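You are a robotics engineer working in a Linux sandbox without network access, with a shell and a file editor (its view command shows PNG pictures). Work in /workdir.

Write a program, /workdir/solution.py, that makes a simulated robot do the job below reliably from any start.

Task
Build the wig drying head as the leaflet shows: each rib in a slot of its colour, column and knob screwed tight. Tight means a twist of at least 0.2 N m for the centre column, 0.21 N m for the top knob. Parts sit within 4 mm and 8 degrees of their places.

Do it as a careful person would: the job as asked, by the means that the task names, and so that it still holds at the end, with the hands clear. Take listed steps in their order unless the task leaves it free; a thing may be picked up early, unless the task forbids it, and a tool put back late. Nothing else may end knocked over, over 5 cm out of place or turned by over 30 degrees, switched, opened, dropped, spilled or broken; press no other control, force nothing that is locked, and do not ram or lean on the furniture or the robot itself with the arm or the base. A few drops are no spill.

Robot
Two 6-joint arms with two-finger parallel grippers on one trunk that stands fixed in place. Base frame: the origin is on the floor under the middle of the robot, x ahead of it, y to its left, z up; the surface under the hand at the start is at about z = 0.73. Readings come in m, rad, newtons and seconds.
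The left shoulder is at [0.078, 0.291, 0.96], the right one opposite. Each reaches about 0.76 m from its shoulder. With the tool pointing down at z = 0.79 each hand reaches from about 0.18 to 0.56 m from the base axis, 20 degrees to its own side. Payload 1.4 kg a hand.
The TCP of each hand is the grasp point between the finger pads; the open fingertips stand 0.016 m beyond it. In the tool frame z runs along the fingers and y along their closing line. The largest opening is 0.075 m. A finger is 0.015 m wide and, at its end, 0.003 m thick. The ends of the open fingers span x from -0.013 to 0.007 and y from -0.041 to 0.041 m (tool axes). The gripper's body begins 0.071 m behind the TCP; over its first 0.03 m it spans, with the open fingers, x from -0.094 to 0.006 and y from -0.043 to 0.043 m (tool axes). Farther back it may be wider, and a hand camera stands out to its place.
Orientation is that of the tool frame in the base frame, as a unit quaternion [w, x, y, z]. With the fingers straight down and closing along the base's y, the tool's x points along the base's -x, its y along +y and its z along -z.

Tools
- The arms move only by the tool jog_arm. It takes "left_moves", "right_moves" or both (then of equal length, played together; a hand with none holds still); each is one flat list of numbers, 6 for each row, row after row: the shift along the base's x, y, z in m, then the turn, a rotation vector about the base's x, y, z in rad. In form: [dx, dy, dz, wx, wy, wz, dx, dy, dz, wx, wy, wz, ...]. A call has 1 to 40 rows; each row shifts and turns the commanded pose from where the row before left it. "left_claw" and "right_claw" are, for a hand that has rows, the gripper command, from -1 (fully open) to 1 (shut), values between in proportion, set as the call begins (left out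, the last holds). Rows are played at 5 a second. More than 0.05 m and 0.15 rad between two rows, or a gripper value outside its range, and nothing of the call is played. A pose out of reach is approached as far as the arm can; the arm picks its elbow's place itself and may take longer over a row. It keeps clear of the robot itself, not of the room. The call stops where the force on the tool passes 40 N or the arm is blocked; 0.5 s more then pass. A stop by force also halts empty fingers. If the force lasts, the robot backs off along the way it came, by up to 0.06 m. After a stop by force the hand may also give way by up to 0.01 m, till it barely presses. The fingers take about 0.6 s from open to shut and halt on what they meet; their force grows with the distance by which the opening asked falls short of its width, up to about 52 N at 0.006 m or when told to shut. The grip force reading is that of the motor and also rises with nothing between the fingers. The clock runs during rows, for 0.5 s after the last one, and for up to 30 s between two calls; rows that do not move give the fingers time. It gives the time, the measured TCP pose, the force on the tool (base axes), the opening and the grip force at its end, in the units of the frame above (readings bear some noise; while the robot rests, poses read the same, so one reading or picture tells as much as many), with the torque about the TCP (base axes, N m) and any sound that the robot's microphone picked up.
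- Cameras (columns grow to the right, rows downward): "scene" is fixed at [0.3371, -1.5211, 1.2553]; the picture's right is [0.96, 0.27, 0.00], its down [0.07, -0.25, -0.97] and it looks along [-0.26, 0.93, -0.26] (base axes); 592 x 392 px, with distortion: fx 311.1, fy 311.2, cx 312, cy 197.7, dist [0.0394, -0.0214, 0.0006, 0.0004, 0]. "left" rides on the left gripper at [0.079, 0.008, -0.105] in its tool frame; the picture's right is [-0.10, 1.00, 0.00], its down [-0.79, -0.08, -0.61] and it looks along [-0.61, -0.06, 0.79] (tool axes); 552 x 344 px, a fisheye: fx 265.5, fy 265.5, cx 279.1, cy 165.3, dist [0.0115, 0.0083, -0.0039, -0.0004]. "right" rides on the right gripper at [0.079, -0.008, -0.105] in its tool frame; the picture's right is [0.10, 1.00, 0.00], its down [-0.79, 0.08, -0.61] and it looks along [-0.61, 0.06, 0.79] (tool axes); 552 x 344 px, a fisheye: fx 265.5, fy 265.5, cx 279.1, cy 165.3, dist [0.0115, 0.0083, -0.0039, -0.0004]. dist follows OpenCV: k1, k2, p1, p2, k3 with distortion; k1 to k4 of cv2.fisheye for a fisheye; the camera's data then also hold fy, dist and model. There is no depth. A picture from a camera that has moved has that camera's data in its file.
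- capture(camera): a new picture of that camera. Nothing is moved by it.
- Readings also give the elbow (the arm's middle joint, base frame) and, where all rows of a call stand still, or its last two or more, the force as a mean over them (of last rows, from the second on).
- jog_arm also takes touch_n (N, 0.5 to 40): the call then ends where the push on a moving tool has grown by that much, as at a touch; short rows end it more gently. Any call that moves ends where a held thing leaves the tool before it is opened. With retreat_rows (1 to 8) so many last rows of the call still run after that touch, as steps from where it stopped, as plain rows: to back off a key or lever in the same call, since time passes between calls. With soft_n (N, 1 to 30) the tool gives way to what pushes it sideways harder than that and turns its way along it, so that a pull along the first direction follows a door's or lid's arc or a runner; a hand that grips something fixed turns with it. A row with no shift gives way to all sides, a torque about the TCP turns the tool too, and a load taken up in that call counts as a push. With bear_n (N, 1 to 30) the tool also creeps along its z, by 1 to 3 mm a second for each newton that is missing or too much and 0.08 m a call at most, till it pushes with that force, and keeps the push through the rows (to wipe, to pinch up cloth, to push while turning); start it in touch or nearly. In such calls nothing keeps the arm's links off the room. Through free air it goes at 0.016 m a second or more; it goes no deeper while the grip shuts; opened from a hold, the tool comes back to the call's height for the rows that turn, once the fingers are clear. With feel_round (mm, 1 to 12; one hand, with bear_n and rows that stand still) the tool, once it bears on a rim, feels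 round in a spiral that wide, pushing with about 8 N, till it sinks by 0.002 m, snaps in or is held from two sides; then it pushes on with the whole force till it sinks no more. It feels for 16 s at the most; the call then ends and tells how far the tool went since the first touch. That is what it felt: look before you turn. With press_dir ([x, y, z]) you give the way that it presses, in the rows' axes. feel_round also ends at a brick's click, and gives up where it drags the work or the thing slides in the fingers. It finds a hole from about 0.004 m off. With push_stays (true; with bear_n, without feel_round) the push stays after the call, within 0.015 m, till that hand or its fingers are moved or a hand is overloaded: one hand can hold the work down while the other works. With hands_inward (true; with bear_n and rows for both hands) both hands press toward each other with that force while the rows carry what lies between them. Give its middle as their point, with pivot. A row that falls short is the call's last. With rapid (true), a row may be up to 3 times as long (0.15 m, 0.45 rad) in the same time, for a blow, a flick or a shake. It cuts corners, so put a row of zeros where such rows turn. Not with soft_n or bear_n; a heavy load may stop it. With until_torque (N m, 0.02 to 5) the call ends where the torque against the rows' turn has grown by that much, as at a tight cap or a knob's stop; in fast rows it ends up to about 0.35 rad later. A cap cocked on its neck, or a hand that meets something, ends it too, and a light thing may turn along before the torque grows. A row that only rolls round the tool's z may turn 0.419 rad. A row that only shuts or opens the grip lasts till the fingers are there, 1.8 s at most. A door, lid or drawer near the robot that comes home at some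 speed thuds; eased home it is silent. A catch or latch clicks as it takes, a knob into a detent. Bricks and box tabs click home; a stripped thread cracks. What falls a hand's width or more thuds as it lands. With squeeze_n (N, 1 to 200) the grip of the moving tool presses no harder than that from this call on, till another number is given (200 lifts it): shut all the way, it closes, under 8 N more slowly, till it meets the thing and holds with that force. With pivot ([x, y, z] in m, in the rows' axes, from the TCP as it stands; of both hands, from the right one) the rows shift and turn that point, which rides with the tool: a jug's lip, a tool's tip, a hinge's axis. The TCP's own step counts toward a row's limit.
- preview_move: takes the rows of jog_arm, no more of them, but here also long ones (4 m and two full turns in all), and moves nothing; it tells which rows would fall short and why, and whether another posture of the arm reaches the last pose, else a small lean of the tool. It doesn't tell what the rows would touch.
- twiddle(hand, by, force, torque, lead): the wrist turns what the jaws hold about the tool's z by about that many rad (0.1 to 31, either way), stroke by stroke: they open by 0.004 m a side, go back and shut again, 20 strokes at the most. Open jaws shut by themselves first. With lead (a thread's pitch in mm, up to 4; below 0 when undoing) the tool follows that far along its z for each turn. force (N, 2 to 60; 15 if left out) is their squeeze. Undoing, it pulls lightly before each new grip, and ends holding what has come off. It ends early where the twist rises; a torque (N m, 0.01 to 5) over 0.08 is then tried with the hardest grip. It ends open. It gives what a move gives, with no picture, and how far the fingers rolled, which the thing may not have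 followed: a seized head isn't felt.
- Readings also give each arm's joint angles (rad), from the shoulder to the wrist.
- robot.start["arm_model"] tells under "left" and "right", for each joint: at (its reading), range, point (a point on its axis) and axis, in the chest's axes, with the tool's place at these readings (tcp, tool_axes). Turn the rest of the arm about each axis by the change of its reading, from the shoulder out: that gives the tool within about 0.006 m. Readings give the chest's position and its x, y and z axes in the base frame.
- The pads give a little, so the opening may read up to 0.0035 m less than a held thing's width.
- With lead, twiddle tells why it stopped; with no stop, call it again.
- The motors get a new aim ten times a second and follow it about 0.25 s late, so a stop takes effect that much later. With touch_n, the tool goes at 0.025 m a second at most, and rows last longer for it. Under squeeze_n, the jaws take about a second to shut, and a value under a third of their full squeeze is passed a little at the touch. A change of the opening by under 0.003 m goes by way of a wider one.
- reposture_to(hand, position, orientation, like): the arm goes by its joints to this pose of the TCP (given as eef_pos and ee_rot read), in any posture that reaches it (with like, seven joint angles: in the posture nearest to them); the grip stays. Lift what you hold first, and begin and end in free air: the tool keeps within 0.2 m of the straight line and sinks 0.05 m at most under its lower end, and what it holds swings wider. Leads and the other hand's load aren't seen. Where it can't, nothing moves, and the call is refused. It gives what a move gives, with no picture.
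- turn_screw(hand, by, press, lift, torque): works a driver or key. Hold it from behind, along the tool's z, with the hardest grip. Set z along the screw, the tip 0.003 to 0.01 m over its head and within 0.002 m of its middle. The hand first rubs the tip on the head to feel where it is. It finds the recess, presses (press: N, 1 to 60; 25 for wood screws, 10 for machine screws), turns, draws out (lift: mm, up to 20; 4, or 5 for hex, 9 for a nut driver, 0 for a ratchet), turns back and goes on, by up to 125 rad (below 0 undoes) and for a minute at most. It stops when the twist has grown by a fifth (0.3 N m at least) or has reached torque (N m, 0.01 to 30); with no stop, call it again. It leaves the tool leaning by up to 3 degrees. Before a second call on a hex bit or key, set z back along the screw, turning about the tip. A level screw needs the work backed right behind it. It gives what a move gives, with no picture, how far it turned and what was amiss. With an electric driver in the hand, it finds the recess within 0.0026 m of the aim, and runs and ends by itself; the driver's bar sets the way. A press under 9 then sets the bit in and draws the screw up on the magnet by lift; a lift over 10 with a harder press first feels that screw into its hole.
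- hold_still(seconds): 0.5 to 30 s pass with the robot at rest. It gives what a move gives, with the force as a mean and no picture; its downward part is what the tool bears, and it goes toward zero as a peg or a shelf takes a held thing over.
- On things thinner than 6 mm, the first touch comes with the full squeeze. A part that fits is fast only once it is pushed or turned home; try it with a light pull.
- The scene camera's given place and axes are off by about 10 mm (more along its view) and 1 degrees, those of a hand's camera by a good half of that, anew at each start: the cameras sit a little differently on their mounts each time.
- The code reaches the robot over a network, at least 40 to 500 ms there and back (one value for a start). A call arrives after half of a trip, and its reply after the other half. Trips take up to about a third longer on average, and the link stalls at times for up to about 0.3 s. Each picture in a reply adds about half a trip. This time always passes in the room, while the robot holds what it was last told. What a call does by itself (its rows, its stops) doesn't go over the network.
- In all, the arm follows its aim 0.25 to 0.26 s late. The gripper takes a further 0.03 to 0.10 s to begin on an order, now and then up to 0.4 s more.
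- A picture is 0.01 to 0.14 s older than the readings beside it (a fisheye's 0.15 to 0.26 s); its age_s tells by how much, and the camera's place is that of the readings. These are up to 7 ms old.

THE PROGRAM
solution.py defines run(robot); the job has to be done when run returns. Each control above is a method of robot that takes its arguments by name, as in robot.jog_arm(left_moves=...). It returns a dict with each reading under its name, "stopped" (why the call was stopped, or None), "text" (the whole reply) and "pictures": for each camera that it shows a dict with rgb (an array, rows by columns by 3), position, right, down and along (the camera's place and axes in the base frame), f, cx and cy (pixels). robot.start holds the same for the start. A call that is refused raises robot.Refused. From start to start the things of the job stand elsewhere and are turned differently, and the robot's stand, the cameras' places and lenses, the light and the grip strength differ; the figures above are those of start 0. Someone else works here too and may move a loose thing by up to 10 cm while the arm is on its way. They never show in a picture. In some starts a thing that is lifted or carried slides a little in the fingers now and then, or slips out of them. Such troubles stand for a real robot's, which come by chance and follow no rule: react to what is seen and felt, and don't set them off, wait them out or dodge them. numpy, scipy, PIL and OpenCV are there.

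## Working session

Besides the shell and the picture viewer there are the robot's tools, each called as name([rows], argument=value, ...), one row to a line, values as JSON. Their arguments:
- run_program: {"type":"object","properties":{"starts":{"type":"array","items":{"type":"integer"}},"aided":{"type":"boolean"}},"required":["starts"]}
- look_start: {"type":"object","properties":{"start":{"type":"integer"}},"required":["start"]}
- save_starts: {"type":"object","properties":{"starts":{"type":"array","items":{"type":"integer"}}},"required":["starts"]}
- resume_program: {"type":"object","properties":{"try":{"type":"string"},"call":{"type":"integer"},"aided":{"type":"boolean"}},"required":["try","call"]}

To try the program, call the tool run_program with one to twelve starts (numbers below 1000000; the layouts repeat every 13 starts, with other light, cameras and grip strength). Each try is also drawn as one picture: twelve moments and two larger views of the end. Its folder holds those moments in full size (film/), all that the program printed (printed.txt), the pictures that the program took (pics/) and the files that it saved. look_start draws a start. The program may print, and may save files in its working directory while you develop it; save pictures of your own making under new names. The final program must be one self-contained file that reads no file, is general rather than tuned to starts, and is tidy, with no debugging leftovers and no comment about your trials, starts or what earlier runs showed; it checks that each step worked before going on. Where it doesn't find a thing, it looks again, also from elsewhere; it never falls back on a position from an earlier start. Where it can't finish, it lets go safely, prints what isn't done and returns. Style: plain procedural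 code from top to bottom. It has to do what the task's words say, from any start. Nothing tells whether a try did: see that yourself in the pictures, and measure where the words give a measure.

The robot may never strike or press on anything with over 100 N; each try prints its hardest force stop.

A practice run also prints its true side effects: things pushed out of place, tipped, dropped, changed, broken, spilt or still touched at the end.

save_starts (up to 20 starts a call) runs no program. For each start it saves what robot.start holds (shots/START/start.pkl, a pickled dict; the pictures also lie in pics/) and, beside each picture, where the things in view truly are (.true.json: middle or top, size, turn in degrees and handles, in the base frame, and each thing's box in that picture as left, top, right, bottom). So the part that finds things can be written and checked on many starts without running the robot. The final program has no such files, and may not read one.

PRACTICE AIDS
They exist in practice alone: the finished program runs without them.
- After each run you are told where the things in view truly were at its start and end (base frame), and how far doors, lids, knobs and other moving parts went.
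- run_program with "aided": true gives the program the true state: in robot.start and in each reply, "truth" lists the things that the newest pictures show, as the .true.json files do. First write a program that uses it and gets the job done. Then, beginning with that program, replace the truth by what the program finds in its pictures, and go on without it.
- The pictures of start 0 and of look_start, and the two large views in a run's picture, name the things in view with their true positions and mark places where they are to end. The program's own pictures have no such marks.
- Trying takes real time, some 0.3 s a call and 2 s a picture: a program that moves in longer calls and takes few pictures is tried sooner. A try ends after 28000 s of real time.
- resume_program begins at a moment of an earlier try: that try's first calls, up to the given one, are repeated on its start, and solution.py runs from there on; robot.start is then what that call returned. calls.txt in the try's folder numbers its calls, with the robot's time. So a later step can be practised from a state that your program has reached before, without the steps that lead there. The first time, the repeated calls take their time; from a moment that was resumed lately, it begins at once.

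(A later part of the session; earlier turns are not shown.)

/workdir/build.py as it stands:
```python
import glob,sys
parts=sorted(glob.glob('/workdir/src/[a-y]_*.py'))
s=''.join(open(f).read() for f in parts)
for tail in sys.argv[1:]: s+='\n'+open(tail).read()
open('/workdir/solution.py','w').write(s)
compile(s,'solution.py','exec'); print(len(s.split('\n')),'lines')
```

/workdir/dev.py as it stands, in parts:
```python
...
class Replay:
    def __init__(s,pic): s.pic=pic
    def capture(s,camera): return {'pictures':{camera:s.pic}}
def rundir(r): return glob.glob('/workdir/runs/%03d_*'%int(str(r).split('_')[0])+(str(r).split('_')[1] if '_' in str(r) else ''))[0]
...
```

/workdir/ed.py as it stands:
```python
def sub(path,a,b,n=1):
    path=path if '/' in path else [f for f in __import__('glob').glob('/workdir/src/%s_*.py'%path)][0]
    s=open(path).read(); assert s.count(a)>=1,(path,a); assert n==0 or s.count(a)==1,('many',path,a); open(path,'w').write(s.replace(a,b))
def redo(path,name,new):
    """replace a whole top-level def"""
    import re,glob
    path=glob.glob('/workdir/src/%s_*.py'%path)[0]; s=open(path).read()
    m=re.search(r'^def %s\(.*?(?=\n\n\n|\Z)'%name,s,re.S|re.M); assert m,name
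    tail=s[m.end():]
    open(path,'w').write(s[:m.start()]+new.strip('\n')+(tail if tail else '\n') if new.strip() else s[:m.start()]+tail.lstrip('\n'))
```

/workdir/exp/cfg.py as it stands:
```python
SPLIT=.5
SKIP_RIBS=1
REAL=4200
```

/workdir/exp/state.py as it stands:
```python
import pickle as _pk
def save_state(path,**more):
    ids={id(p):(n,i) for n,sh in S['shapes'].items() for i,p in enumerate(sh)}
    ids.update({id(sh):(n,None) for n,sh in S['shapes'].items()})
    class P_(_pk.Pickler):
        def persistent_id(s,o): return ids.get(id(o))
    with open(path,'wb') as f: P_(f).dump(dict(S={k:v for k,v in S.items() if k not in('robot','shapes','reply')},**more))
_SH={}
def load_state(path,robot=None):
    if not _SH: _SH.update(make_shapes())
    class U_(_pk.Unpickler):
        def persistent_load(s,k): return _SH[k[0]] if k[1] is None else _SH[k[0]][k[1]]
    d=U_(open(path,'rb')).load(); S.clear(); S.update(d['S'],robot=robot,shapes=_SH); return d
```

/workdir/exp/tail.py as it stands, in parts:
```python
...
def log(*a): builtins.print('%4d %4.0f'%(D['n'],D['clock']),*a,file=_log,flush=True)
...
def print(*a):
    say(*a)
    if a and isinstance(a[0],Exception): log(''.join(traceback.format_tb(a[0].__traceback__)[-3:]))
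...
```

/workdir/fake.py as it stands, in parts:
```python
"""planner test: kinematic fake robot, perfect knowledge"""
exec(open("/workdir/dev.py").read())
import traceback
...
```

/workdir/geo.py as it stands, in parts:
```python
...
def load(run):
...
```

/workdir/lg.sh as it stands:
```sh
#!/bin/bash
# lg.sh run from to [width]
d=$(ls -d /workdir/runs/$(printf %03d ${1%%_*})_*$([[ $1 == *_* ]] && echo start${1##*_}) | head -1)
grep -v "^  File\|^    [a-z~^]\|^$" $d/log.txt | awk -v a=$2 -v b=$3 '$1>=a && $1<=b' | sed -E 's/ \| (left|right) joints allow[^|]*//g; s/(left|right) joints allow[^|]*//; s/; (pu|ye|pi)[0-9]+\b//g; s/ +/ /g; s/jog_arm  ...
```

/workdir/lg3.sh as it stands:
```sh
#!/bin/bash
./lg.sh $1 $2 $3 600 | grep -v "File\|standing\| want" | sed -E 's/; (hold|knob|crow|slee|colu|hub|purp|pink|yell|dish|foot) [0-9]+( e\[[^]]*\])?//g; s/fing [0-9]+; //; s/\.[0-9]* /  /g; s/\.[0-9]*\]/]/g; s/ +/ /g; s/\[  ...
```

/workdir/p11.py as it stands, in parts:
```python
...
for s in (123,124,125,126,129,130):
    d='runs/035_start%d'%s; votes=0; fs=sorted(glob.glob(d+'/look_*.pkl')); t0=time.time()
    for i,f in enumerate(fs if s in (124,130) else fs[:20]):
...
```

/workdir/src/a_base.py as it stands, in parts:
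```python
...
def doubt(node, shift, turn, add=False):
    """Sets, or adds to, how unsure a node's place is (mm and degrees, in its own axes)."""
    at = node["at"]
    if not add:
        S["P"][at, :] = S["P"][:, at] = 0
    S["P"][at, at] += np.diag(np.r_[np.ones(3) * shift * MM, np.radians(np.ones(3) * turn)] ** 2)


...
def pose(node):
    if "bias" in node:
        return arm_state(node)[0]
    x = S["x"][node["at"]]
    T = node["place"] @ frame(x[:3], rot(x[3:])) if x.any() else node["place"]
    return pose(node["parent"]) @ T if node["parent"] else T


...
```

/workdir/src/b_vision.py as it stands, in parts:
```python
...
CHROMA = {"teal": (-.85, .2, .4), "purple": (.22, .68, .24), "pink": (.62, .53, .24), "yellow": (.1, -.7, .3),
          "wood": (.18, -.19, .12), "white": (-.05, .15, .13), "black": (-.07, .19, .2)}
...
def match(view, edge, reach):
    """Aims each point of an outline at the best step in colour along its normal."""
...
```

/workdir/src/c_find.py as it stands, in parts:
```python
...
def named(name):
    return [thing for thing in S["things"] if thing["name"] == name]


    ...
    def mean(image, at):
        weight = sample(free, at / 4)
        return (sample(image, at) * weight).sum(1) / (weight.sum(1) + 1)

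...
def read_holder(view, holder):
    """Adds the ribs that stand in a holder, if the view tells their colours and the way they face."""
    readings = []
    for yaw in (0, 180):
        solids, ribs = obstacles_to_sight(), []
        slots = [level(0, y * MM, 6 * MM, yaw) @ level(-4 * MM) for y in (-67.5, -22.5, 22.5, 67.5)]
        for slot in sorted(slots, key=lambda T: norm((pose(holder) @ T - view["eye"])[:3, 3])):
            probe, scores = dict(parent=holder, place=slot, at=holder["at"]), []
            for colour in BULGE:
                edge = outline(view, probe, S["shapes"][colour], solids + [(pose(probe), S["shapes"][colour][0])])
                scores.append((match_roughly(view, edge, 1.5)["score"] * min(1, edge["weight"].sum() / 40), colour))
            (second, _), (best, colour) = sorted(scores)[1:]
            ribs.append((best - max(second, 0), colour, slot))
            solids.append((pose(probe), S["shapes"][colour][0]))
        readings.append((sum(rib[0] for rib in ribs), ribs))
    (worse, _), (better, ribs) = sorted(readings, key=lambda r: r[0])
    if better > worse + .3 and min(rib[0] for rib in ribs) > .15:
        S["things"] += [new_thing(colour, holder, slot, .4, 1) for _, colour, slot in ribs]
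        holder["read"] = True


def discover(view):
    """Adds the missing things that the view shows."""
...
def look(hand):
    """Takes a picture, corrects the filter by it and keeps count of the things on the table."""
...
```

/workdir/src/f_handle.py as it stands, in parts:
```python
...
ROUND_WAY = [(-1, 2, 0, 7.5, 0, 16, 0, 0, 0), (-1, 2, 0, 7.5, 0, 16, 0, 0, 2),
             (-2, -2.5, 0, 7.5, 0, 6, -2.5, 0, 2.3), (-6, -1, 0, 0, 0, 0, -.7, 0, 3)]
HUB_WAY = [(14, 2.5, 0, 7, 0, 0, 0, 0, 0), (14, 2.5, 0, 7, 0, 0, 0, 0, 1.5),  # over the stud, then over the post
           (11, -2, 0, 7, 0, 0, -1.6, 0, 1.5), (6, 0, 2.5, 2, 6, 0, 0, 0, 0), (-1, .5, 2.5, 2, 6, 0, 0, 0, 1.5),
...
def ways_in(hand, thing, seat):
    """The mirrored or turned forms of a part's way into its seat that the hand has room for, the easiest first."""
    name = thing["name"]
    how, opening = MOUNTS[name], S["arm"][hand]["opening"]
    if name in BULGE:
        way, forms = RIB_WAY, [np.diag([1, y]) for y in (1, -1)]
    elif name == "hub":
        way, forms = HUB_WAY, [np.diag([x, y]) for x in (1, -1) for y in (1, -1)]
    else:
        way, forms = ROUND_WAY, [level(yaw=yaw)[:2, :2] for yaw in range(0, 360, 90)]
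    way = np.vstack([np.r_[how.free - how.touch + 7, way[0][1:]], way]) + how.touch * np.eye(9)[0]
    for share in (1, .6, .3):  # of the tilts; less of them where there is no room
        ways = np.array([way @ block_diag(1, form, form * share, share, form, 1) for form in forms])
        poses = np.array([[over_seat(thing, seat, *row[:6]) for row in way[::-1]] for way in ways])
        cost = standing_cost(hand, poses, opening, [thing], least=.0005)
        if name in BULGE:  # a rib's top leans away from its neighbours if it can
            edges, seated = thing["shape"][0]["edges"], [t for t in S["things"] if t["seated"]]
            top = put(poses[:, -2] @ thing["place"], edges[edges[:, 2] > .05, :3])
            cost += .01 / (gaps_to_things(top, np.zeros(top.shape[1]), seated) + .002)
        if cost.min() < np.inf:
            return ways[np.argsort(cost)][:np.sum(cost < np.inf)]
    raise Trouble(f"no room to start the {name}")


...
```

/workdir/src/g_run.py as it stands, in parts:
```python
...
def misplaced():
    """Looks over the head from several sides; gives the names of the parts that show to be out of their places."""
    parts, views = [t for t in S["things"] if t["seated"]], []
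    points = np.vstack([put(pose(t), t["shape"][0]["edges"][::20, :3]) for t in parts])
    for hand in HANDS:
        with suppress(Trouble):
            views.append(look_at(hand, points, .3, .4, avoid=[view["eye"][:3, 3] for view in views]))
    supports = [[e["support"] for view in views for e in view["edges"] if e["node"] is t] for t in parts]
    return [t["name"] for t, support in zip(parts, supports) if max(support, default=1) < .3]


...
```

```bash
cd /workdir && cat > k3.py <<'E'
import sys,glob,re
for run in sys.argv[1:]:
  for d in sorted(glob.glob('/workdir/runs/%03d_*'%int(run))):
    L=[l.rstrip() for l in open(d+'/log.txt') if re.match(r' *\d+ +\d+ ',l)]
    name=None
    for i,l in enumerate(L):
        w=l.split()
        if w[2:4]==['>','thread_in']: name=w[5]
        if w[2:4]==['>','caught']:
            st=[x for x in L[:i] if 'standing' in x][-1]
            F=[re.search(r'F (\[.*?\])',x).group(1) for x in L[i-8:i+2] if ' F [' in x]
            ok='lift_out' not in L[i+2]
            print(d[-12:],w[0],name[:4],'OK ' if ok else 'no ',st[st.find('['):],'|',' '.join(F[-3:]).replace('  ',' '))
E
python3 k3.py 35 37 | sed 's/_start/ /; s/  */ /g' | sort -k4,5 | cut -c1-130
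```

```text
035 123 147 colu OK [-0.5 -0.5 4.6] lean 0.2 | [-3.3 -5.3 0.7] [ 0.5 -0.2 3.5] [ -0.7 -1.7 -10.2]
035 124 164 colu OK [0.8 1.8 6.3] lean 0.8 | [4.4 2. 3.3] [2.6 3.2 4.1] [ 0.2 0.1 -9. ]
035 125 164 colu OK [1.2 0.8 6.1] lean 0.6 | [-3.2 -4.9 0.2] [2.4 3.3 5.2] [ -6. -6.7 -11.7]
035 126 161 colu OK [-0.5 -0.5 5. ] lean 0.4 | [-4.5 -6.2 -0.8] [1.2 3.5 3.7] [ -2.9 -1.9 -10.5]
035 130 161 colu OK [0.9 0.3 5.5] lean 0.4 | [-3. -4.9 -0.6] [3.6 3.9 4.8] [ 1.7 1.9 -7.7]
035 131 155 colu OK [ 0.3 -0.8 5.4] lean 0.3 | [-2.8 -5. 0.8] [2.1 3.7 4.5] [ -1.6 -3.1 -11.7]
037 120 156 colu OK [0.6 0.2 5.5] lean 0.1 | [-3.6 -4.4 0.4] [1.3 2.9 5.5] [ -1.6 -3.5 -11.6]
037 121 170 colu OK [-0.6 -0.3 5. ] lean 0.2 | [-1.5 -4.1 -0.2] [2.1 4. 5.2] [-0.1 2.7 -8.6]
037 122 382 colu OK [0.2 1.3 5.9] lean 0.5 | [3.7 2. 3.6] [ 0.8 -1. 6. ] [-1.7 -4. -9.5]
037 127 175 colu OK [0.9 0.6 5.2] lean 0.4 | [1.9 0.7 0.9] [2.7 3.7 3.8] [ -2.7 -4.9 -11.2]
037 128 151 colu OK [ 0.4 -0.6 5.5] lean 0.2 | [-2.9 -5.3 -1. ] [3. 5.1 4.2] [ -1.7 -2.3 -11. ]
037 129 171 colu OK [0.8 0.7 5.9] lean 0.3 | [-3. -5.5 0.3] [3.8 1.6 5.3] [ -3.7 -6.3 -11.4]
037 132 193 colu OK [-0.1 -0.3 5. ] lean 0.1 | [-4.1 -4.7 -0.8] [1.9 5.6 4.5] [-1. 2. -7.9]
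037 133 165 colu OK [0.2 0.1 4.7] lean 0.4 | [4.6 0.9 3.2] [3.9 2.6 4.7] [ -2.7 -4.1 -11. ]
037 134 164 colu OK [-0. -1.6 4.3] lean 0.2 | [-4.6 -7.1 -2.1] [4.9 6.8 3.9] [ -4.2 -4.1 -12.4]
037 135 152 colu OK [-0.1 -1. 4.6] lean 0.1 | [-3.7 -4.7 0.4] [1.7 2.5 4.4] [ -4. -4.2 -11.7]
037 136 152 colu OK [-1. -0.9 4.3] lean 0.7 | [-4.5 -5.3 2. ] [-1.5 0. 8.3] [-2.2 0.4 -8.3]
037 137 156 colu OK [ 0.7 -0. 6.2] lean 0.1 | [-4.3 -5.9 -1. ] [4.2 5.5 5.9] [ -3.6 -4.9 -10.2]
037 127 166 colu no [ 1. -1.4 12.1] lean 0.6 | [2.6 2.9 1.4] [-2.5 -3.8 2.5] [-0.3 -1.1 -2.3]
037 133 155 colu no [ 6.2 -2.8 12.4] lean 1.1 | [2. 3.8 0.4] [-3. -3.5 0.8] [ 2.7 3.5 -1.1]
035 123 519 knob OK [0.9 0.3 7.9] lean 1.2 | [3.7 0. 5.1] [0.5 0.5 3.2] [ -4.8 2.3 -10.4]
035 124 575 knob OK [-0.6 -0.2 7.9] lean 0.1 | [-3.8 4.2 1.4] [ 3.1 -2.1 3.5] [ 0.7 0. -6.6]
035 125 527 knob OK [0.5 1. 7.5] lean 0.6 | [-4.2 2.8 1.5] [3.4 0.1 4.2] [-6.1 2.3 -9.7]
035 126 565 knob OK [-0.2 0.8 7.9] lean 0.9 | [-1.7 5.3 3.2] [-2.5 1.2 2.3] [-3.8 0.9 -8.5]
035 130 547 knob OK [0.1 0. 8.5] lean 0.9 | [-3.2 3.4 2.7] [4. 1.4 4. ] [-4.5 0.1 -6.5]
035 131 546 knob OK [1. 0.4 8. ] lean 0.5 | [-3.4 4.3 2.8] [3.8 1.7 6.3] [-0.9 -0.8 -6.3]
037 120 537 knob OK [0.2 0.2 8. ] lean 0.4 | [ 1.8 -2.9 5.1] [-4.7 3.3 1.3] [ -2.7 2.5 -12.1]
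037 121 595 knob OK [-0.6 -0.2 8.9] lean 0.7 | [ 5.9 -1. 3.9] [-2.8 3. 2.3] [-4.3 -1.3 -9.5]
037 122 782 knob OK [0. 0.1 8.3] lean 0.4 | [-4.1 3.6 1.2] [3.9 0. 3.8] [-4.6 0.6 -8.2]
037 127 544 knob OK [-0.4 1. 8.1] lean 0.2 | [-4.4 4.1 0.7] [-1.8 2.1 -0.7] [-4.2 2.4 -9.9]
037 128 530 knob OK [-0.9 -0.1 7.9] lean 0.3 | [-5.4 2.3 1.1] [ 0.5 -1.5 8.2] [ -3.5 2.5 -12.1]
037 129 580 knob OK [-0.2 0.3 8.6] lean 0.7 | [-2.2 5.3 2.6] [ 4.7 -0.8 4.3] [ -6.6 2.4 -11.8]
037 132 596 knob OK [0.5 0.1 8.2] lean 0.6 | [-4.2 3.9 0.2] [-2.4 0.1 4.6] [-5.1 4.3 -8. ]
037 133 542 knob OK [0.4 0.2 8.2] lean 0.2 | [-4.9 3.7 1.5] [1.8 0. 4. ] [ -7.7 2.3 -11.1]
037 134 595 knob OK [ 1.1 -0.5 7.7] lean 0.8 | [ 1.6 -2.6 5.8] [-1.3 1.4 6.2] [ 0.8 -1.3 -8.2]
037 135 517 knob OK [1.6 0.7 7.4] lean 1.5 | [ 1.2 -1.2 4.6] [-3.1 4.3 2.4] [-1.2 6. -9.8]
037 136 558 knob OK [0.6 0.1 7.4] lean 1.2 | [1. 1.7 5.6] [-1.2 4.2 2.4] [ 2.4 0.4 -9.2]
037 137 560 knob OK [0.8 0.3 7.6] lean 0.7 | [-3.4 2.2 2.2] [ 0.5 -1.3 7.7] [-3.4 2.1 -3.7]
035 126 529 knob no [-3. -0.7 10.4] lean 0.9 | [ 4.3 -1.7 0.3] [-2.6 3.3 2.3] [ 3.4 -0.9 -0.5]
035 126 538 knob no [-0.2 -0.4 11.1] lean 0.6 | [3.4 0.1 5.8] [-4.8 2.5 0.8] [-4. 1.4 -3. ]
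035 126 545 knob no [-0.6 -0.2 10.8] lean 1.1 | [ 6.3 -1.4 1.4] [-3.9 0.9 3.5] [-0.8 -0.4 -2.3]
035 126 556 knob no [1.2 0.5 7.9] lean 0.4 | [ 0.6 -2.4 6.1] [3.5 0.6 4.3] [ 0.5 0.7 -2.2]
037 120 528 knob no [-0. 0. 8.] lean 0.3 | [-3.7 3.5 1.8] [ 1.8 -2. 4.9] [ 0. -0.2 -2.6]
037 121 586 knob no [ 0.1 -0.2 8.5] lean 0.4 | [-3.1 2.9 1.8] [-3.8 1.3 0.3] [ 0.3 0.8 -1.1]
037 133 533 knob no [0. 0.5 8.3] lean 1.1 | [3.7 0.7 4.7] [-4.5 3.8 1. ] [ 1.5 -0.8 -2.4]
037 134 531 knob no [0.2 0.6 8.3] lean 0.9 | [-0.1 2.6 3.5] [ 4.5 -0.4 4.1] [ 0.2 0.6 -1.6]
037 134 540 knob no [0.8 0.7 8.1] lean 1.4 | [ 5. -0.1 4.5] [-3.5 0.2 -0.8] [-0.5 -0.7 -2.8]
037 134 549 knob no [ 1.7 -0.2 7.8] lean 0.5 | [-4.9 0.4 1.7] [4.2 0.5 5.1] [ 0. 0.1 -1.6]
037 134 560 knob no [-0.3 2. 11.8] lean 0.6 | [ 1.8 -0.3 7. ] [-4.2 2. 3.1] [-0.7 0. -1.6]
037 134 569 knob no [0.5 0.7 8.3] lean 0.6 | [-4.1 3.6 2.2] [0.3 1. 4. ] [ 0. 0.5 -1.6]
037 134 578 knob no [0.9 0.9 8. ] lean 1.2 | [4.2 1.3 4.3] [1.9 0.7 1. ] [ 0.3 -1.1 -1.7]
```

```bash
cd /workdir && grep -n " done \|PREVIEW" runs/037_start122/log.txt | cut -d: -f2- | cut -c1-60 | head -8; ./lg.sh 37_122 0 245 200 | grep -v "^ *[0-9]* [0-9]* [lr] [0-9]" | sed -E 's/ e\[[^]]*\]//g; s/fing [0-9]+; //' | grep -v "> look_at" | cut -c1-130 | head -120
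```

```text
 145  227 done 0 dish clock 227 cpu 87 real 510
 198  302 done 1 foot clock 302 cpu 111 real 643
 301  457 done 2 sleeve clock 457 cpu 170 real 910
 360  556 done 3 hub clock 556 cpu 201 real 1104
 387  603 done 4 column clock 603 cpu 214 real 1203
 432  722 done 5 screw column clock 722 cpu 222 real 1397
 477  804 done 6 rib clock 804 cpu 244 real 1569
 519  892 done 7 rib clock 892 cpu 273 real 1793
 3 2 look l fing 77 | missing hub holder column crown knob
 6 8 look l foot 82; dish 100; hold 61; slee 57 | missing hub holder column crown
 9 13 look r foot 69; dish 77; hold 89; slee 59; knob 99 | missing holder
 12 18 look r foot 79; hub 72; colu 53; crow 89
 15 25 look l foot 90; dish 100; hold 79; slee 45; knob 100; hold 7
 18 30 look r foot 79; hold 99; crow 91; hold 56
 21 33 look r foot 78; hold 94; slee 33; knob 97; hub 99; hold 57; dish 26
 24 39 look r colu 79; crow 84; hold 65
 27 42 look r foot 80; hold 93; colu 82; crow 70; hold 58
 30 46 look r hub 73; colu 79; crow 75; hold 48
 33 50 look r colu 80; crow 81; hold 58
 36 54 look r crow 84; hold 54
 39 59 look r foot 84; dish 70; hold 94; slee 72; knob 92; hub 72; colu 97; hold 46
 42 63 look r foot 81; dish 48; hold 85; slee 68; knob 93; hub 70; hold 52
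 45 69 look r foot 82; colu 82; crow 84; hold 57
 48 74 look r foot 84; dish 56; hold 90; slee 69; knob 54; hub 73; colu 80; hold 45
 51 79 look r foot 87; dish 86; hold 89; slee 63; knob 37; crow 100; hold 51
 54 83 look r foot 76; hold 53
 57 88 look r hub 82; colu 78; crow 83; hold 61
 60 91 look r foot 79; colu 71; crow 77; hold 56
 63 94 look r foot 74; crow 95; hold 58
 66 99 look r colu 69; crow 80; hold 63
 69 103 look r foot 73; colu 74; crow 85; hold 64
 72 106 look r foot 71; colu 63; crow 76; hold 57
 75 109 look r hold 78; crow 100; hold 57
 78 113 look r foot 84; dish 40; hold 92; slee 66; knob 67; hub 76; hold 48
 81 118 look r colu 85; crow 93; hold 58
 84 121 look r foot 75; crow 100; hold 63
 87 125 look r foot 80; hold 89; hold 59
 90 128 look r foot 70; dish 47; hold 89; slee 51; knob 90; hub 99; hold 54
 93 134 look r crow 78; hold 55
 96 136 look r colu 82; crow 79; hold 56
 99 140 look r foot 72; hold 84; colu 89; crow 86; hold 59
 102 143 look r foot 72; hold 74; hold 54
 105 147 look r foot 68; colu 76; crow 80; hold 59
 108 151 look r foot 79; hold 61; crow 94; hold 51
 108 151 > inspect_post
 111 158 look l foot 92; hub 74; crow 66; hold 31; colu 7
 114 162 look r foot 92; hub 70; colu 74; crow 82; hold 56
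 117 168 look l foot 92; hub 95; colu 98; crow 70; hold 39
 117 168 > install dish
 117 168 > pick left dish
 117 168 > rest right
 122 180 look l dish 98; hold 99
 124 182 look l dish 87; hold 98; slee 15
 128 187 > mount left dish
 130 194 > watch right dish
 133 201 look r foot 82; dish 80; hold 94; slee 44; knob 71
 134 201 look l foot 74; dish 91; hold 93; slee 46; knob 99; hub 66; colu 79; crow 99; hold 72
 134 201 > thread_in left dish
 136 207 look r foot 90; dish 83; hold 94; slee 48; knob 67
 137 207 look l foot 49; dish 90; hold 94; slee 38; hub 72; colu 78; crow 53; hold 48
 139 220 > push_home left dish
 139 220 standing [ 2.3 -2.9 66.8] lean 2.0
 140 222 standing [ 2. -3.7 -0.5] lean 1.1
 141 222 look r foot 92; dish 96; slee 49
 141 222 standing [ 0.5 -2.4 2.2] lean 1.0
 144 227 > check_seat right dish
 145 227 look r foot 89; dish 76; slee 48
 145 227 standing [-0.5 -0.3 0.7] lean 0.7
 145 227 done 0 dish clock 227 cpu 87 real 510
 148 231 look r dish 100; crow 90; hold 52
 151 235 look r foot 85; dish 90; slee 50; hold 55; hold 13
 154 239 look r foot 48; dish 72; hold 57; colu 90; hold 45
 157 242 look r foot 74; dish 85; slee 42; hub 77; colu 94; hold 40; hold 7
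 160 246 look r foot 87; dish 50; hub 72; hold 52
 163 250 look r dish 73; hold 51
 166 254 look r crow 91; hold 56
 169 257 look r foot 79; dish 54; crow 100; hold 57
 172 261 look r foot 94; dish 86; hub 99; hold 57; hold 1
 175 265 look r foot 80; dish 83; hub 72; hold 42
 178 268 look r foot 88; dish 56; hold 56
 181 273 look r crow 90; hold 55; dish 3
 181 273 > bring_foot
 184 283 look l foot 77; dish 80; hold 89; hub 67; crow 74; hold 66
 186 285 look l foot 63; dish 80; hold 95; hub 72; crow 76; hold 66
 198 302 look l foot 85; dish 85; hold 92; slee 63; knob 100; hub 84; colu 92; crow 80; hold 71
 198 302 done 1 foot clock 302 cpu 111 real 643
 201 306 look r colu 73; crow 73; hold 56
 204 310 look r hold 82; hold 55
 207 314 look r dish 100; hold 79; crow 90; hold 50
 210 318 look r dish 82; hold 90; hub 99; colu 90; crow 72; hold 58; foot 6
 213 322 look r hold 99; crow 89; hold 58
 216 326 look r foot 65; dish 83; hold 94; slee 46; knob 90; hub 70; hold 42
 219 331 look r foot 78; dish 74; hold 71; hub 99; hold 58; slee 0
 222 336 look r dish 72; hold 84; hold 54
 225 339 look r foot 50; dish 75; hold 93; hold 55
 228 343 look r hold 82; crow 69; hold 54
 231 346 look r crow 61; hold 53
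 234 349 look r hold 99; hub 99; colu 71; crow 85; hold 55
 234 349 > install sleeve
 234 349 > pick left sleeve
 237 357 look l foot 79; dish 71; hold 91; slee 66
 239 359 > lose sleeve
 239 359 look l foot 54; hold 95; dish 18; slee 18 | missing sleeve
 240 362 > lose sleeve
 240 362 the sleeve is not where it was
 240 362 File "solution.py", line 2209, in g
 240 362 > take_stock
 243 365 look r hold 93; crow 99; hold 56 | missing sleeve
```

```bash
cd /workdir && ./lg.sh 37_122 240 302 400 | grep -v "^ *[0-9]* [0-9]* [lr] [0-9]" | grep -v "> look_at\|standing\|want" | sed -E 's/; (foot|dish|slee|knob|crow|colu|hub) [0-9]+( e\[[^]]*\])?//g; s/fing [0-9]+//' | cut -c1-130 | head -30; grep "look r" runs/037_start122/log.txt | head -8 | sed -E 's/; (foot|dish|slee|knob|crow|colu|hub) [0-9]+( e\[[^]]*\])?//g' | cut -c1-150; python3 - <<'E'
import cv2,numpy as np
ims=[cv2.imread('/workdir/runs/037_start122/o_%03d.jpg'%n) for n in (18,36,63,93)]
cv2.imwrite('/workdir/v/a.png',cv2.resize(np.vstack([np.hstack(ims[:2]),np.hstack(ims[2:])]),None,fx=.75,fy=.75,interpolation=cv2.INTER_AREA))
E
```

```text
 240 362 > lose sleeve
 240 362 the sleeve is not where it was
 240 362 File "solution.py", line 2209, in g
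 240 362 > take_stock
 243 365 look r ; hold 93 e[ 1 -6 0]; hold 56 | missing sleeve
 246 368 look r ; hold 60 | missing sleeve
 249 372 look l ; hold 45 e[ 1 -6 0]; hold 4
 252 377 look l ; hold 94 e[ 1 -6 0]; hold 31
 255 382 look r ; hold 90 e[ 1 -6 0]; hold 54
 258 386 look r ; hold 60
 261 389 look r ; hold 56
 264 393 look r ; hold 72 e[ 1 -6 0]; hold 54
 267 397 look r ; hold 92 e[ 1 -6 0]; hold 48
 270 402 look r ; hold 92 e[ 1 -6 0]; hold 56
 273 405 look r ; hold 55
 276 409 look r ; hold 72 e[ 1 -6 0]; hold 52
 276 409 > install sleeve
 276 409 > pick left sleeve
 279 414 look l ; hold 96 e[ 1 -6 0]; hold 38
 281 416 look l ; hold 94 e[ 1 -6 0]; hold 44
 285 422 > mount left sleeve
 287 427 > watch right sleeve
 290 433 look r ; hold 71 e[ 1 -6 0]; hold 2
 291 433 look l ; hold 92 e[ 1 -6 0]; hold 68
 291 433 > thread_in left sleeve
 293 439 look r ; hold 75 e[ 1 -6 0]; hold 2
 294 439 look l ; hold 89 e[ 1 -6 0]; hold 65
 295 450 > push_home left sleeve
 297 452 look r ; hold 69 e[ 1 -6 0]; hold 1
 300 457 > check_seat right sleeve
   9   13 look r fing 72; hold 89 e[-2 -1 -0]; pu9; ye6; pi6; pu8 | missing holder
  12   18 look r fing 81
  18   30 look r fing 93; hold 99 e[-1 -3 -0]; hold 56
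  21   33 look r fing 89; hold 94; pu9; ye4; pi7; pu7; hold 57 e[-15  19  -0]
  24   39 look r fing 99; hold 65
  27   42 look r fing 94; hold 93 e[-1 -4 -0]; pu9; ye4; pi6; pu7; hold 58
  30   46 look r fing 96; hold 48
  33   50 look r fing 98; hold 58
```

View /workdir/v/a.png

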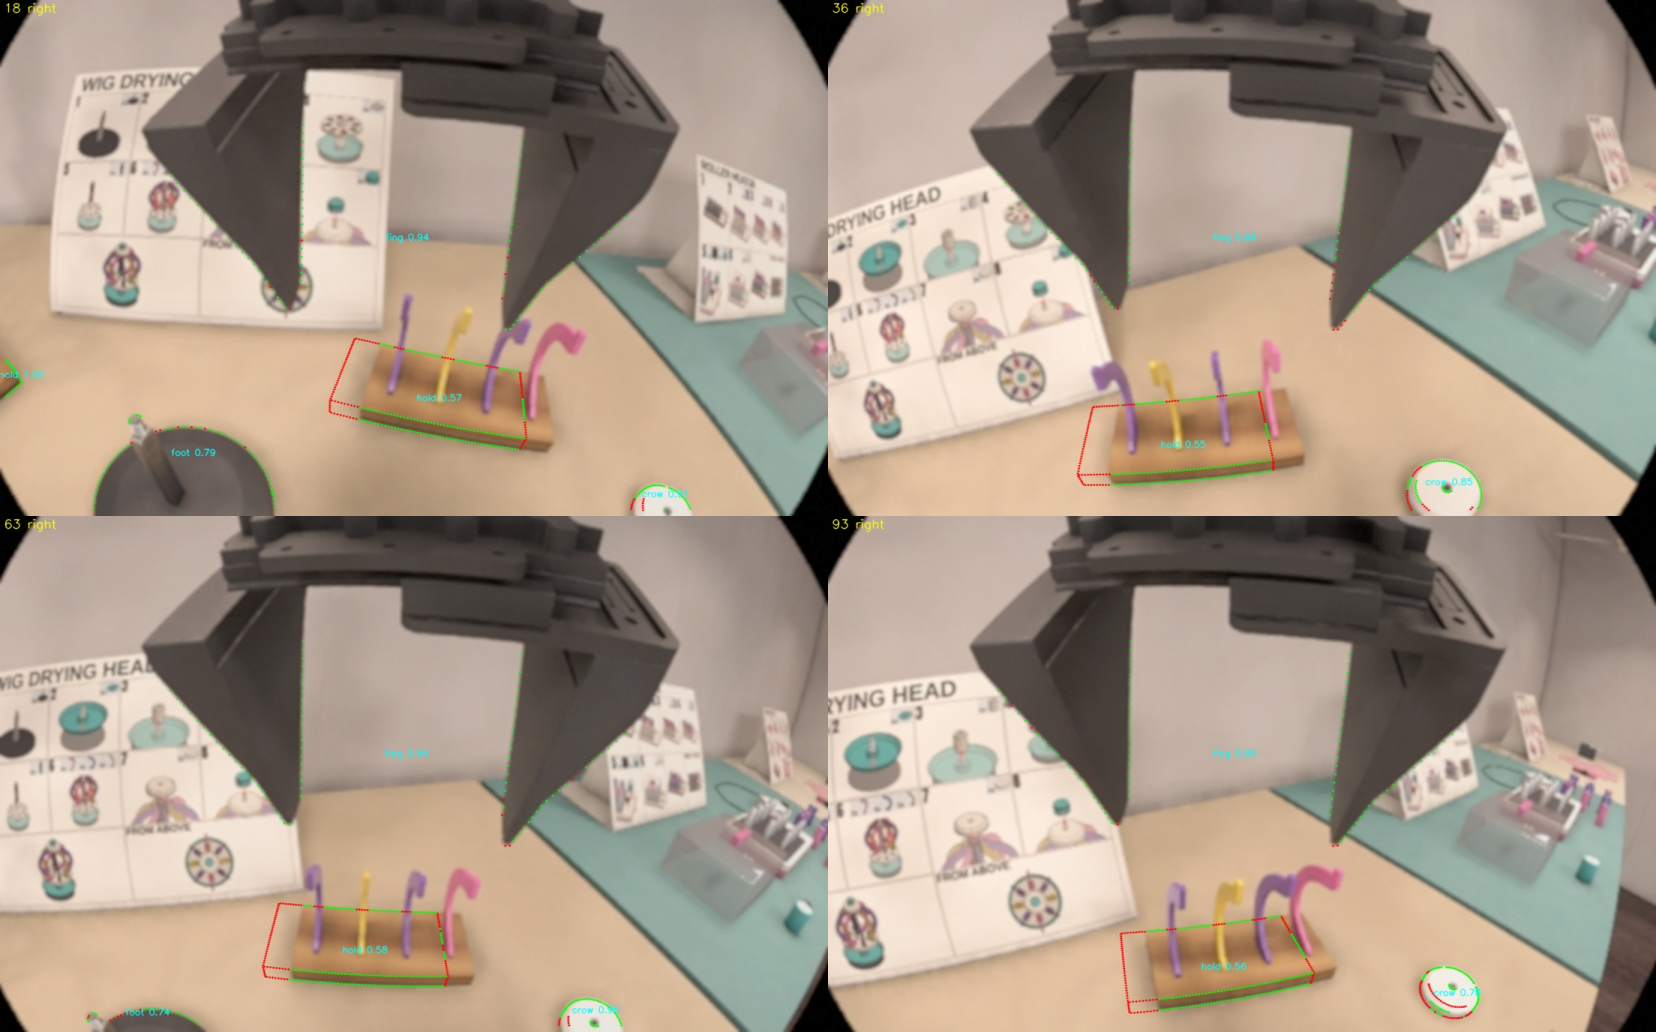

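```bash
cd /workdir && python3 - <<'E'
from ed import *
sub('c','''        holder["read"] = True
''','''        holder["read"] = True
    else:  # its long sides fit even if it is taken to stand too far along them
        doubt(holder, [5, 20, 0], [0, 0, 2], add=True)
''')
sub('f','''HUB_WAY = [''','''THREAD_WAY = [(-1, 2, 0, 7.5, 0, 32, 0, 0, 0), (-1, 2, 0, 7.5, 0, 32, 0, 0, 2), (-2, -2.5, 0, 7.5, 0, 25, -2.5, 0, 2.3),
              (-6, -1, 0, 0, 0, 20, -.7, 0, 3), (-6, 0, 0, 0, 0, 0, 0, 0, 3)]  # the last turn catches the thread
HUB_WAY = [''')
sub('f','''        way, forms = ROUND_WAY, [level''','''        way, forms = THREAD_WAY if how.rest else ROUND_WAY, [level''')
E
python3 build.py; cat > p12.py <<'E'
exec(open("/workdir/dev.py").read())
import glob
class Rb:
    def capture(s,camera): return {'pictures':{camera:s.pic}}
R=Rb(); d='runs/037_start122'
for f in sorted(glob.glob(d+'/look_*.pkl'))[6:22]:
    st=load_state(f,R); R.pic=pickle.load(open(f.replace('look_','pic_'),'rb'))[0]
    h=[h for h in named('holder') if not h['read']][0]; doubt(h,[5,20,0],[0,0,2],add=True)
    b=pose(h)[:2,3]; look(st['hand']); print(f[-7:-4],(b*1e3).round(),(pose(h)[:2,3]*1e3).round(),h['support'],h['read'])
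E
python3 p12.py
```

```text
2162 lines
021 [685. -90.] [ 693. -116.] 0.8455361460910529 True
024 [686. -89.] [ 693. -116.] 0.848212555749879 True
027 [685. -90.] [ 692. -118.] 0.8982067442531143 True
030 [685. -90.] [ 693. -117.] 0.7770728752551656 True
033 [685. -90.] [685. -93.] 0.6189469569849021 False
036 [685. -90.] [ 691. -118.] 0.8755467774309356 True
039 [685. -90.] [ 694. -117.] 0.6683242237384189 True
042 [686. -89.] [ 694. -116.] 0.825298117702141 True
045 [686. -89.] [ 694. -116.] 0.8680648959141829 True
048 [686. -89.] [ 693. -117.] 0.8015051537220986 True
051 [686. -89.] [ 693. -117.] 0.7895836318412283 True
054 [686. -89.] [ 693. -117.] 0.8880681421117133 True
057 [686. -89.] [ 693. -116.] 0.8469398913569047 True
060 [686. -90.] [ 693. -117.] 0.8882803932726575 True
063 [686. -90.] [ 693. -116.] 0.8738596393132182 True
066 [686. -89.] [685. -90.] 0.6297744128956694 False
```

```bash
cd /workdir && cat runs/03[57]_*/log.txt | grep -E "^ *[0-9]+ +[0-9]+ +jog_arm" | sed -E 's/.*op [0-9.]+ *(Tz [-0-9.]+ g [-0-9]+)? *//; s/(left|right) joints allow[^|]*\|?//g; s/[-0-9.]+/N/g; s/^ *//' | cut -c1-140 | sort | uniq -c | sort -rn | head -20; cat > p13.py <<'E'
exec(open("/workdir/dev.py").read())
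import glob
class Rb:
    def capture(s,camera): return {'pictures':{camera:s.pic}}
R=Rb()
for d in sorted(glob.glob('runs/037_*')):
  for f in sorted(glob.glob(d+'/look_*.pkl'))[-2:]:
    st=load_state(f,R); R.pic=pickle.load(open(f.replace('look_','pic_'),'rb'))[0]
    v=look(st['hand']); print(d[-3:],' '.join('%s %d/%d'%(e['node']['name'][:2],e['support']*100,e['weight'].sum()) for e in v['edges'] if e['node'].get('seated')))
E
python3 p13.py
```

```text
   8161 
     33 stopped in row N (left hand): the torque grew by the amount asked; the commanded pose is now the measured one  stopped in row N (left hand):
      1 left hand out of reach, approached as far as the arm can: row N (row N: the arm can't take that pose from this posture; short by N m and N r
      1 heard: thud
120 di 85/13 pu 97/29 pi 87/61 pu 80/25 kn 100/40 hu 67/139 co 58/50 cr 98/76 ye 89/48 pu 90/74 pu 92/86 pi 90/51
120 di 100/7 pu 83/57 ye 87/99 pi 68/32 pu 89/83 kn 94/26 hu 60/99 co 80/57 cr 88/47 ye 36/13 pu 94/38 pu 95/17 pi 79/66 sl 50/14
121 pu 90/31 pi 94/71 pu 82/29 kn 97/46 hu 56/141 co 91/46 cr 90/84 pu 96/84 ye 94/40 pi 96/69 pu 95/83
121 di 47/25 pu 96/64 ye 94/85 pi 87/29 pu 91/57 kn 100/27 hu 59/110 co 86/49 cr 96/67 pu 51/12 ye 40/11 pi 89/68 pu 95/30
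122 pu 98/39 pi 86/73 pu 91/27 kn 99/44 hu 79/130 co 70/41 cr 99/82 pu 93/96 pi 93/61 ye 83/50 pu 95/85
122 di 98/10 pu 83/60 ye 87/96 pi 81/35 pu 79/59 kn 98/28 hu 69/122 co 51/48 cr 88/71 pu 64/6 pi 92/75 ye 58/24 pu 95/36
127 di 72/6 pi 93/73 pu 83/21 pu 83/25 kn 99/43 co 91/32 cr 85/81 pi 81/75 pu 63/73 ye 87/36 pu 88/80 hu 61/144
127 di 59/23 pi 91/73 ye 91/83 pu 85/55 pu 89/58 kn 100/27 co 53/39 cr 92/68 pi 86/28 ye 75/29 pu 97/34 hu 86/115
128 di 82/21 pu 77/16 pi 80/68 pu 96/32 kn 99/41 hu 72/130 co 70/34 cr 95/76 ye 73/48 pu 91/85 pu 88/70 pi 89/51
128 di 98/12 pu 81/60 ye 92/94 pi 82/29 pu 90/57 kn 96/27 hu 66/125 co 78/45 cr 94/70 ye 91/46 pu 93/36 pi 84/77
129 di 79/13 hu 87/147 pi 84/53 pu 98/57 ye 94/7 kn 93/45 co 94/32 cr 90/83 pi 98/87 pu 90/48 ye 95/71 pu 90/67
129 di 97/14 hu 76/117 pi 92/33 pu 89/53 ye 96/86 pu 88/58 kn 100/36 co 86/42 cr 97/70 pi 95/66 pu 96/33 ye 59/13
132 di 86/10 kn 90/38 pi 81/49 pu 92/50 hu 77/137 co 99/21 cr 88/82 pu 92/70 ye 88/46 pu 85/46 pi 89/86
132 di 94/6 kn 99/28 pi 89/41 ye 90/106 pu 92/58 pu 89/91 hu 81/131 co 69/55 cr 92/72 pu 81/6 ye 58/34 pu 91/37 pi 86/74
133 di 90/20 kn 97/43 pi 85/54 pu 97/38 hu 68/128 co 95/22 cr 84/79 pu 94/72 ye 88/41 pu 89/62 pi 92/80
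133 di 86/10 kn 98/27 pu 91/57 ye 91/80 pi 83/28 pu 87/55 hu 83/109 co 69/41 cr 93/66 ye 74/30 pu 96/36 pi 90/74
134 di 88/9 pu 77/27 pi 89/66 pu 88/34 kn 100/45 hu 63/152 co 84/48 cr 96/80 pu 89/83 ye 86/44 pu 92/84 pi 96/65
134 di 94/9 pu 93/97 ye 88/106 pi 52/31 pu 84/55 kn 98/18 hu 49/99 co 96/58 cr 89/49 pu 86/37 pu 71/23 pi 76/70 sl 16/14 ye 17/19
135 di 95/21 pi 89/61 pu 89/45 kn 97/45 hu 77/135 co 91/22 cr 91/81 pi 96/91 pu 92/78 ye 93/42 pu 93/73
135 di 94/10 pu 94/70 ye 97/83 pi 93/51 pu 93/89 kn 99/44 hu 56/131 co 93/40 cr 97/81 pi 95/78 pu 41/9 pu 94/39
136 di 82/10 kn 100/42 pu 95/30 pi 83/63 pu 75/25 hu 42/143 co 57/46 cr 96/78 pu 93/87 ye 87/46 pu 92/81 pi 95/56
136 di 91/6 kn 99/43 pu 95/72 pi 90/53 ye 93/75 pu 92/95 hu 75/122 co 91/45 cr 96/79 pu 69/14 pu 94/41 pi 94/74
137 di 93/21 hu 72/140 kn 100/43 pi 92/45 ye 100/6 pu 100/48 co 95/29 cr 95/80 ye 97/69 pu 94/47 pu 94/60 pi 94/80
137 di 90/21 hu 77/146 kn 100/40 pu 91/65 pi 88/50 ye 94/77 pu 87/61 co 92/34 cr 95/76 ye 56/8 pu 75/46 pi 97/81
```

```bash
cd /workdir && grep -l "heard: thud" runs/03[57]_*/log.txt; python3 - <<'E'
from ed import *
sub('g','''    supports = [[e["support"] for view in views for e in view["edges"] if e["node"] is t] for t in parts]
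''','''    edges = [edge for view in views for edge in view["edges"] if edge["weight"].sum() > 25]
    supports = [[edge["support"] for edge in edges if edge["node"] is t] for t in parts]
''')
sub('./exp/cfg.py','SPLIT=.5','SPLIT=0')
E
for r in 035 037; do grep -hE "^ *[0-9]+ +[0-9]+ [a-z]" runs/${r}_*/log.txt | grep -vE "^ *[0-9]+ +[0-9]+ (look|standing|done|twist|ALL|misplaced)" | sed -E 's/^ *[0-9]+ +[0-9]+ //; s/[-0-9.]+/N/g' | sort | uniq -c | sort -rn | head -20; echo; done; grep -c PREVIEW runs/037_*/log.txt | cut -d_ -f2 | tr '\n' ' '
```

```text
runs/035_start129/log.txt
     40 the fingers did not close on the foot
      8 the hub does not go in
      6 the knob is tight: N N m
      6 the column is tight: N N m
      1 the foot is not where it was
      1 the dish is not where it was
      1 the crown is not where it was

     12 the knob is tight: N N m
     12 the column is tight: N N m
      4 the sleeve is not where it was
      1 the knob does not go in
      1 the hub is not where it was
      1 the foot is not where it was

start120/log.txt:0 start121/log.txt:0 start122/log.txt:0 start127/log.txt:0 start128/log.txt:0 start129/log.txt:0 start132/log.txt:0 start133/log.txt:0 start134/log.txt:0 start135/log.txt:0 start136/log.txt:0 start137/log.txt:0 
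```

```bash
cd /workdir && for p in "120 64 84" "121 74 94" "122 234 282" "127 66 84"; do set -- $p; echo == $1; ./lg.sh 37_$1 $2 $3 400 | grep "look \|not where\|pick" | sed -E 's/; (foot|dish|hold|knob|crow|colu|hub) [0-9]+( e\[[^]]*\])?//g; s/fing [0-9]+//' | grep "slee" | cut -c1-100; done; python3 - <<'E'
import pickle,glob
for s in (120,121,122,127):
    last=None
    for f in sorted(glob.glob('/workdir/runs/037_start%d/pic_*.pkl'%s))[:110]:
        t=[u for u in pickle.load(open(f,'rb'))[1] if 'sleeve' in u['name']]
        if t and t[0]['centre'][2]<.752 and t[0]['centre']!=last: last=t[0]['centre']; print(s,f[-7:-4],last)
E
```

```text
== 120
 66 135 look l ; slee 51 e[-2 0 0]
 66 135 > pick left sleeve
 69 146 look l ; slee 60 e[-2 1 0]
 71 149 look l ; slee 28 e[-2 1 0]
 72 152 the sleeve is not where it was
 78 161 look l ; slee 60 e[-2 1 0]
 78 161 > pick left sleeve
 81 171 look l ; slee 60 e[-2 1 0]
 83 174 look l ; slee 66 e[-2 1 0]
== 121
 76 122 look l ; slee 62 e[-4 -1 1]
 76 122 > pick left sleeve
 79 131 look l ; slee 67 e[-4 -1 1]
 81 132 look l ; slee 23 e[-4 -1 0] | missing sleeve
 82 135 the sleeve is not where it was
 88 143 look l ; slee 70 e[-3 -1 1]
 88 143 > pick left sleeve
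 91 152 look l ; slee 76 e[-4 -1 0]
 93 154 look l ; slee 85 e[-4 -1 0]
== 122
 234 349 > pick left sleeve
 237 357 look l ; slee 66 e[-1 -3 0]
 239 359 look l ; slee 18 e[-1 -3 0] | missing sleeve
 240 362 the sleeve is not where it was
 243 365 look r  | missing sleeve
 246 368 look r  | missing sleeve
 252 377 look l ; slee 58 e[-1 -4 0]
 255 382 look r ; slee 32 e[-1 -4 0]
 267 397 look r ; slee 59 e[-1 -4 0]
 276 409 look r ; slee 36 e[-1 -4 0]
 276 409 > pick left sleeve
 279 414 look l ; slee 64 e[-1 -4 0]
 281 416 look l ; slee 45 e[-1 -4 0]
== 127
 67 120 look l ; slee 61 e[-5 2 1]
 67 120 > pick left sleeve
 70 130 look l ; slee 64 e[-4 2 1]
 72 133 look l ; slee 17 e[-4 2 1] | missing sleeve
 73 136 the sleeve is not where it was
 79 145 look l ; slee 74 e[-4 3 1]
 79 145 > pick left sleeve
 82 156 look l ; slee 77 e[-4 3 1]
 84 158 look l ; slee 68 e[-4 3 1]
120 003 [0.279, 0.298, 0.75]
121 003 [0.254, 0.333, 0.75]
122 003 [0.247, 0.286, 0.75]
127 003 [0.25, 0.314, 0.75]
```

```bash
cd /workdir && python3 - <<'E'
import cv2,numpy as np
ims=[cv2.imread('/workdir/runs/037_start%d/o_%03d.jpg'%n)[200:620,300:850] for n in ((120,69),(120,71),(121,81),(122,239),(127,72),(127,84))]
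cv2.imwrite('/workdir/v/a.png',np.vstack([np.hstack(ims[:3]),np.hstack(ims[3:])]))
E
```

```text
(no output)
```

View /workdir/v/a.png

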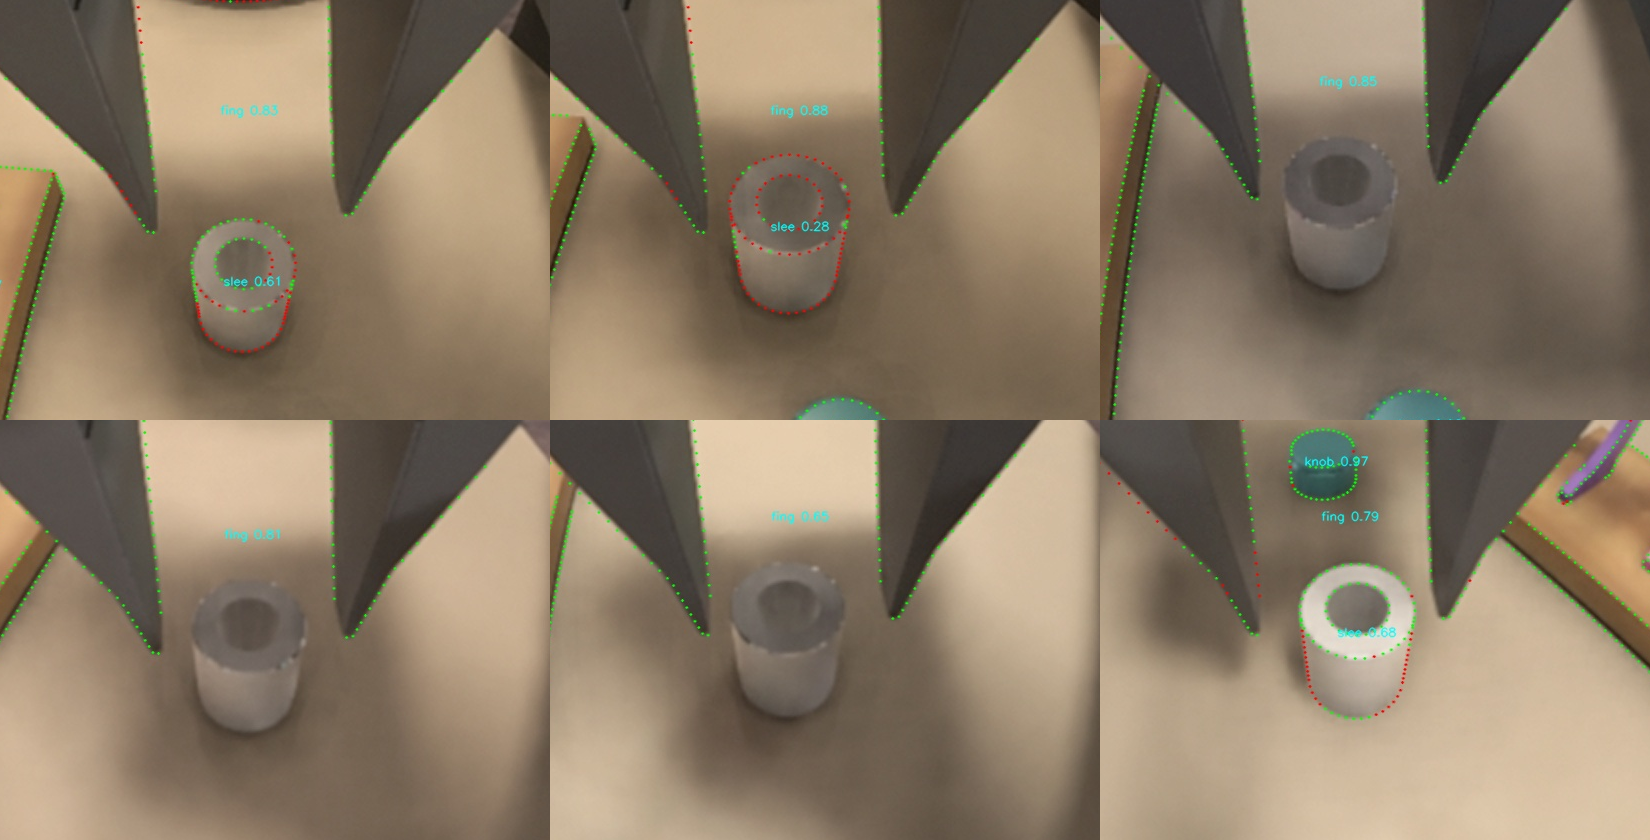

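```bash
cd /workdir && python3 build.py && cat > p14.py <<'E'
exec(open("/workdir/dev.py").read())
import glob,re,sys
class Rb:
    def capture(s,camera): return {'pictures':{camera:s.pic}}
R=Rb(); old=likeness
def new(view,colour):
    if colour=='white' and colour not in view:
        tint=view['tint']; bright=np.exp(tint.mean(2)); t=old(view,'table')
        local=(cv2.blur(bright*t,(61,61))+.02)/(cv2.blur(t,(61,61))+.02)
        red, blue = tint[..., 0] - tint[..., 1], tint[..., 2] - tint[..., 1]
        off = np.hypot(red - CHROMA[colour][0], blue - CHROMA[colour][1]) / CHROMA[colour][2]
        view[colour]=(np.exp(-(off / 1.5) ** 4) * np.clip((bright/local.clip(.5,1)-.42)/.12, 0, 1) * (1 - t)).astype('f4')
    return old(view,colour)
ims=[]
for s,n in ((120,69),(120,71),(121,81),(122,239),(127,72),(127,84)):
    out=[]
    for likeness in (old,new):
        f='runs/037_start%d/look_%03d.pkl'%(s,n); st=load_state(f,R); R.pic=pickle.load(open(f.replace('look_','pic_'),'rb'))[0]
        v=look(st['hand']); out+=['%.2f'%e['support'] for e in v['edges'] if e['node']['name']=='sleeve']
        ims.append((likeness(v,'white')*255).astype('u1')[100:310,150:425])
    print(s,n,out)
cv2.imwrite('v/a.png',np.vstack([np.hstack(ims[::2]),np.hstack(ims[1::2])]))
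E
python3 p14.py
```

```text
2163 lines
120 69 ['0.61', '0.79']
120 71 ['0.28', '0.79']
121 81 ['0.23', '0.80']
122 239 ['0.19', '0.62']
127 72 ['0.18', '0.63']
127 84 ['0.68', '0.68']
```

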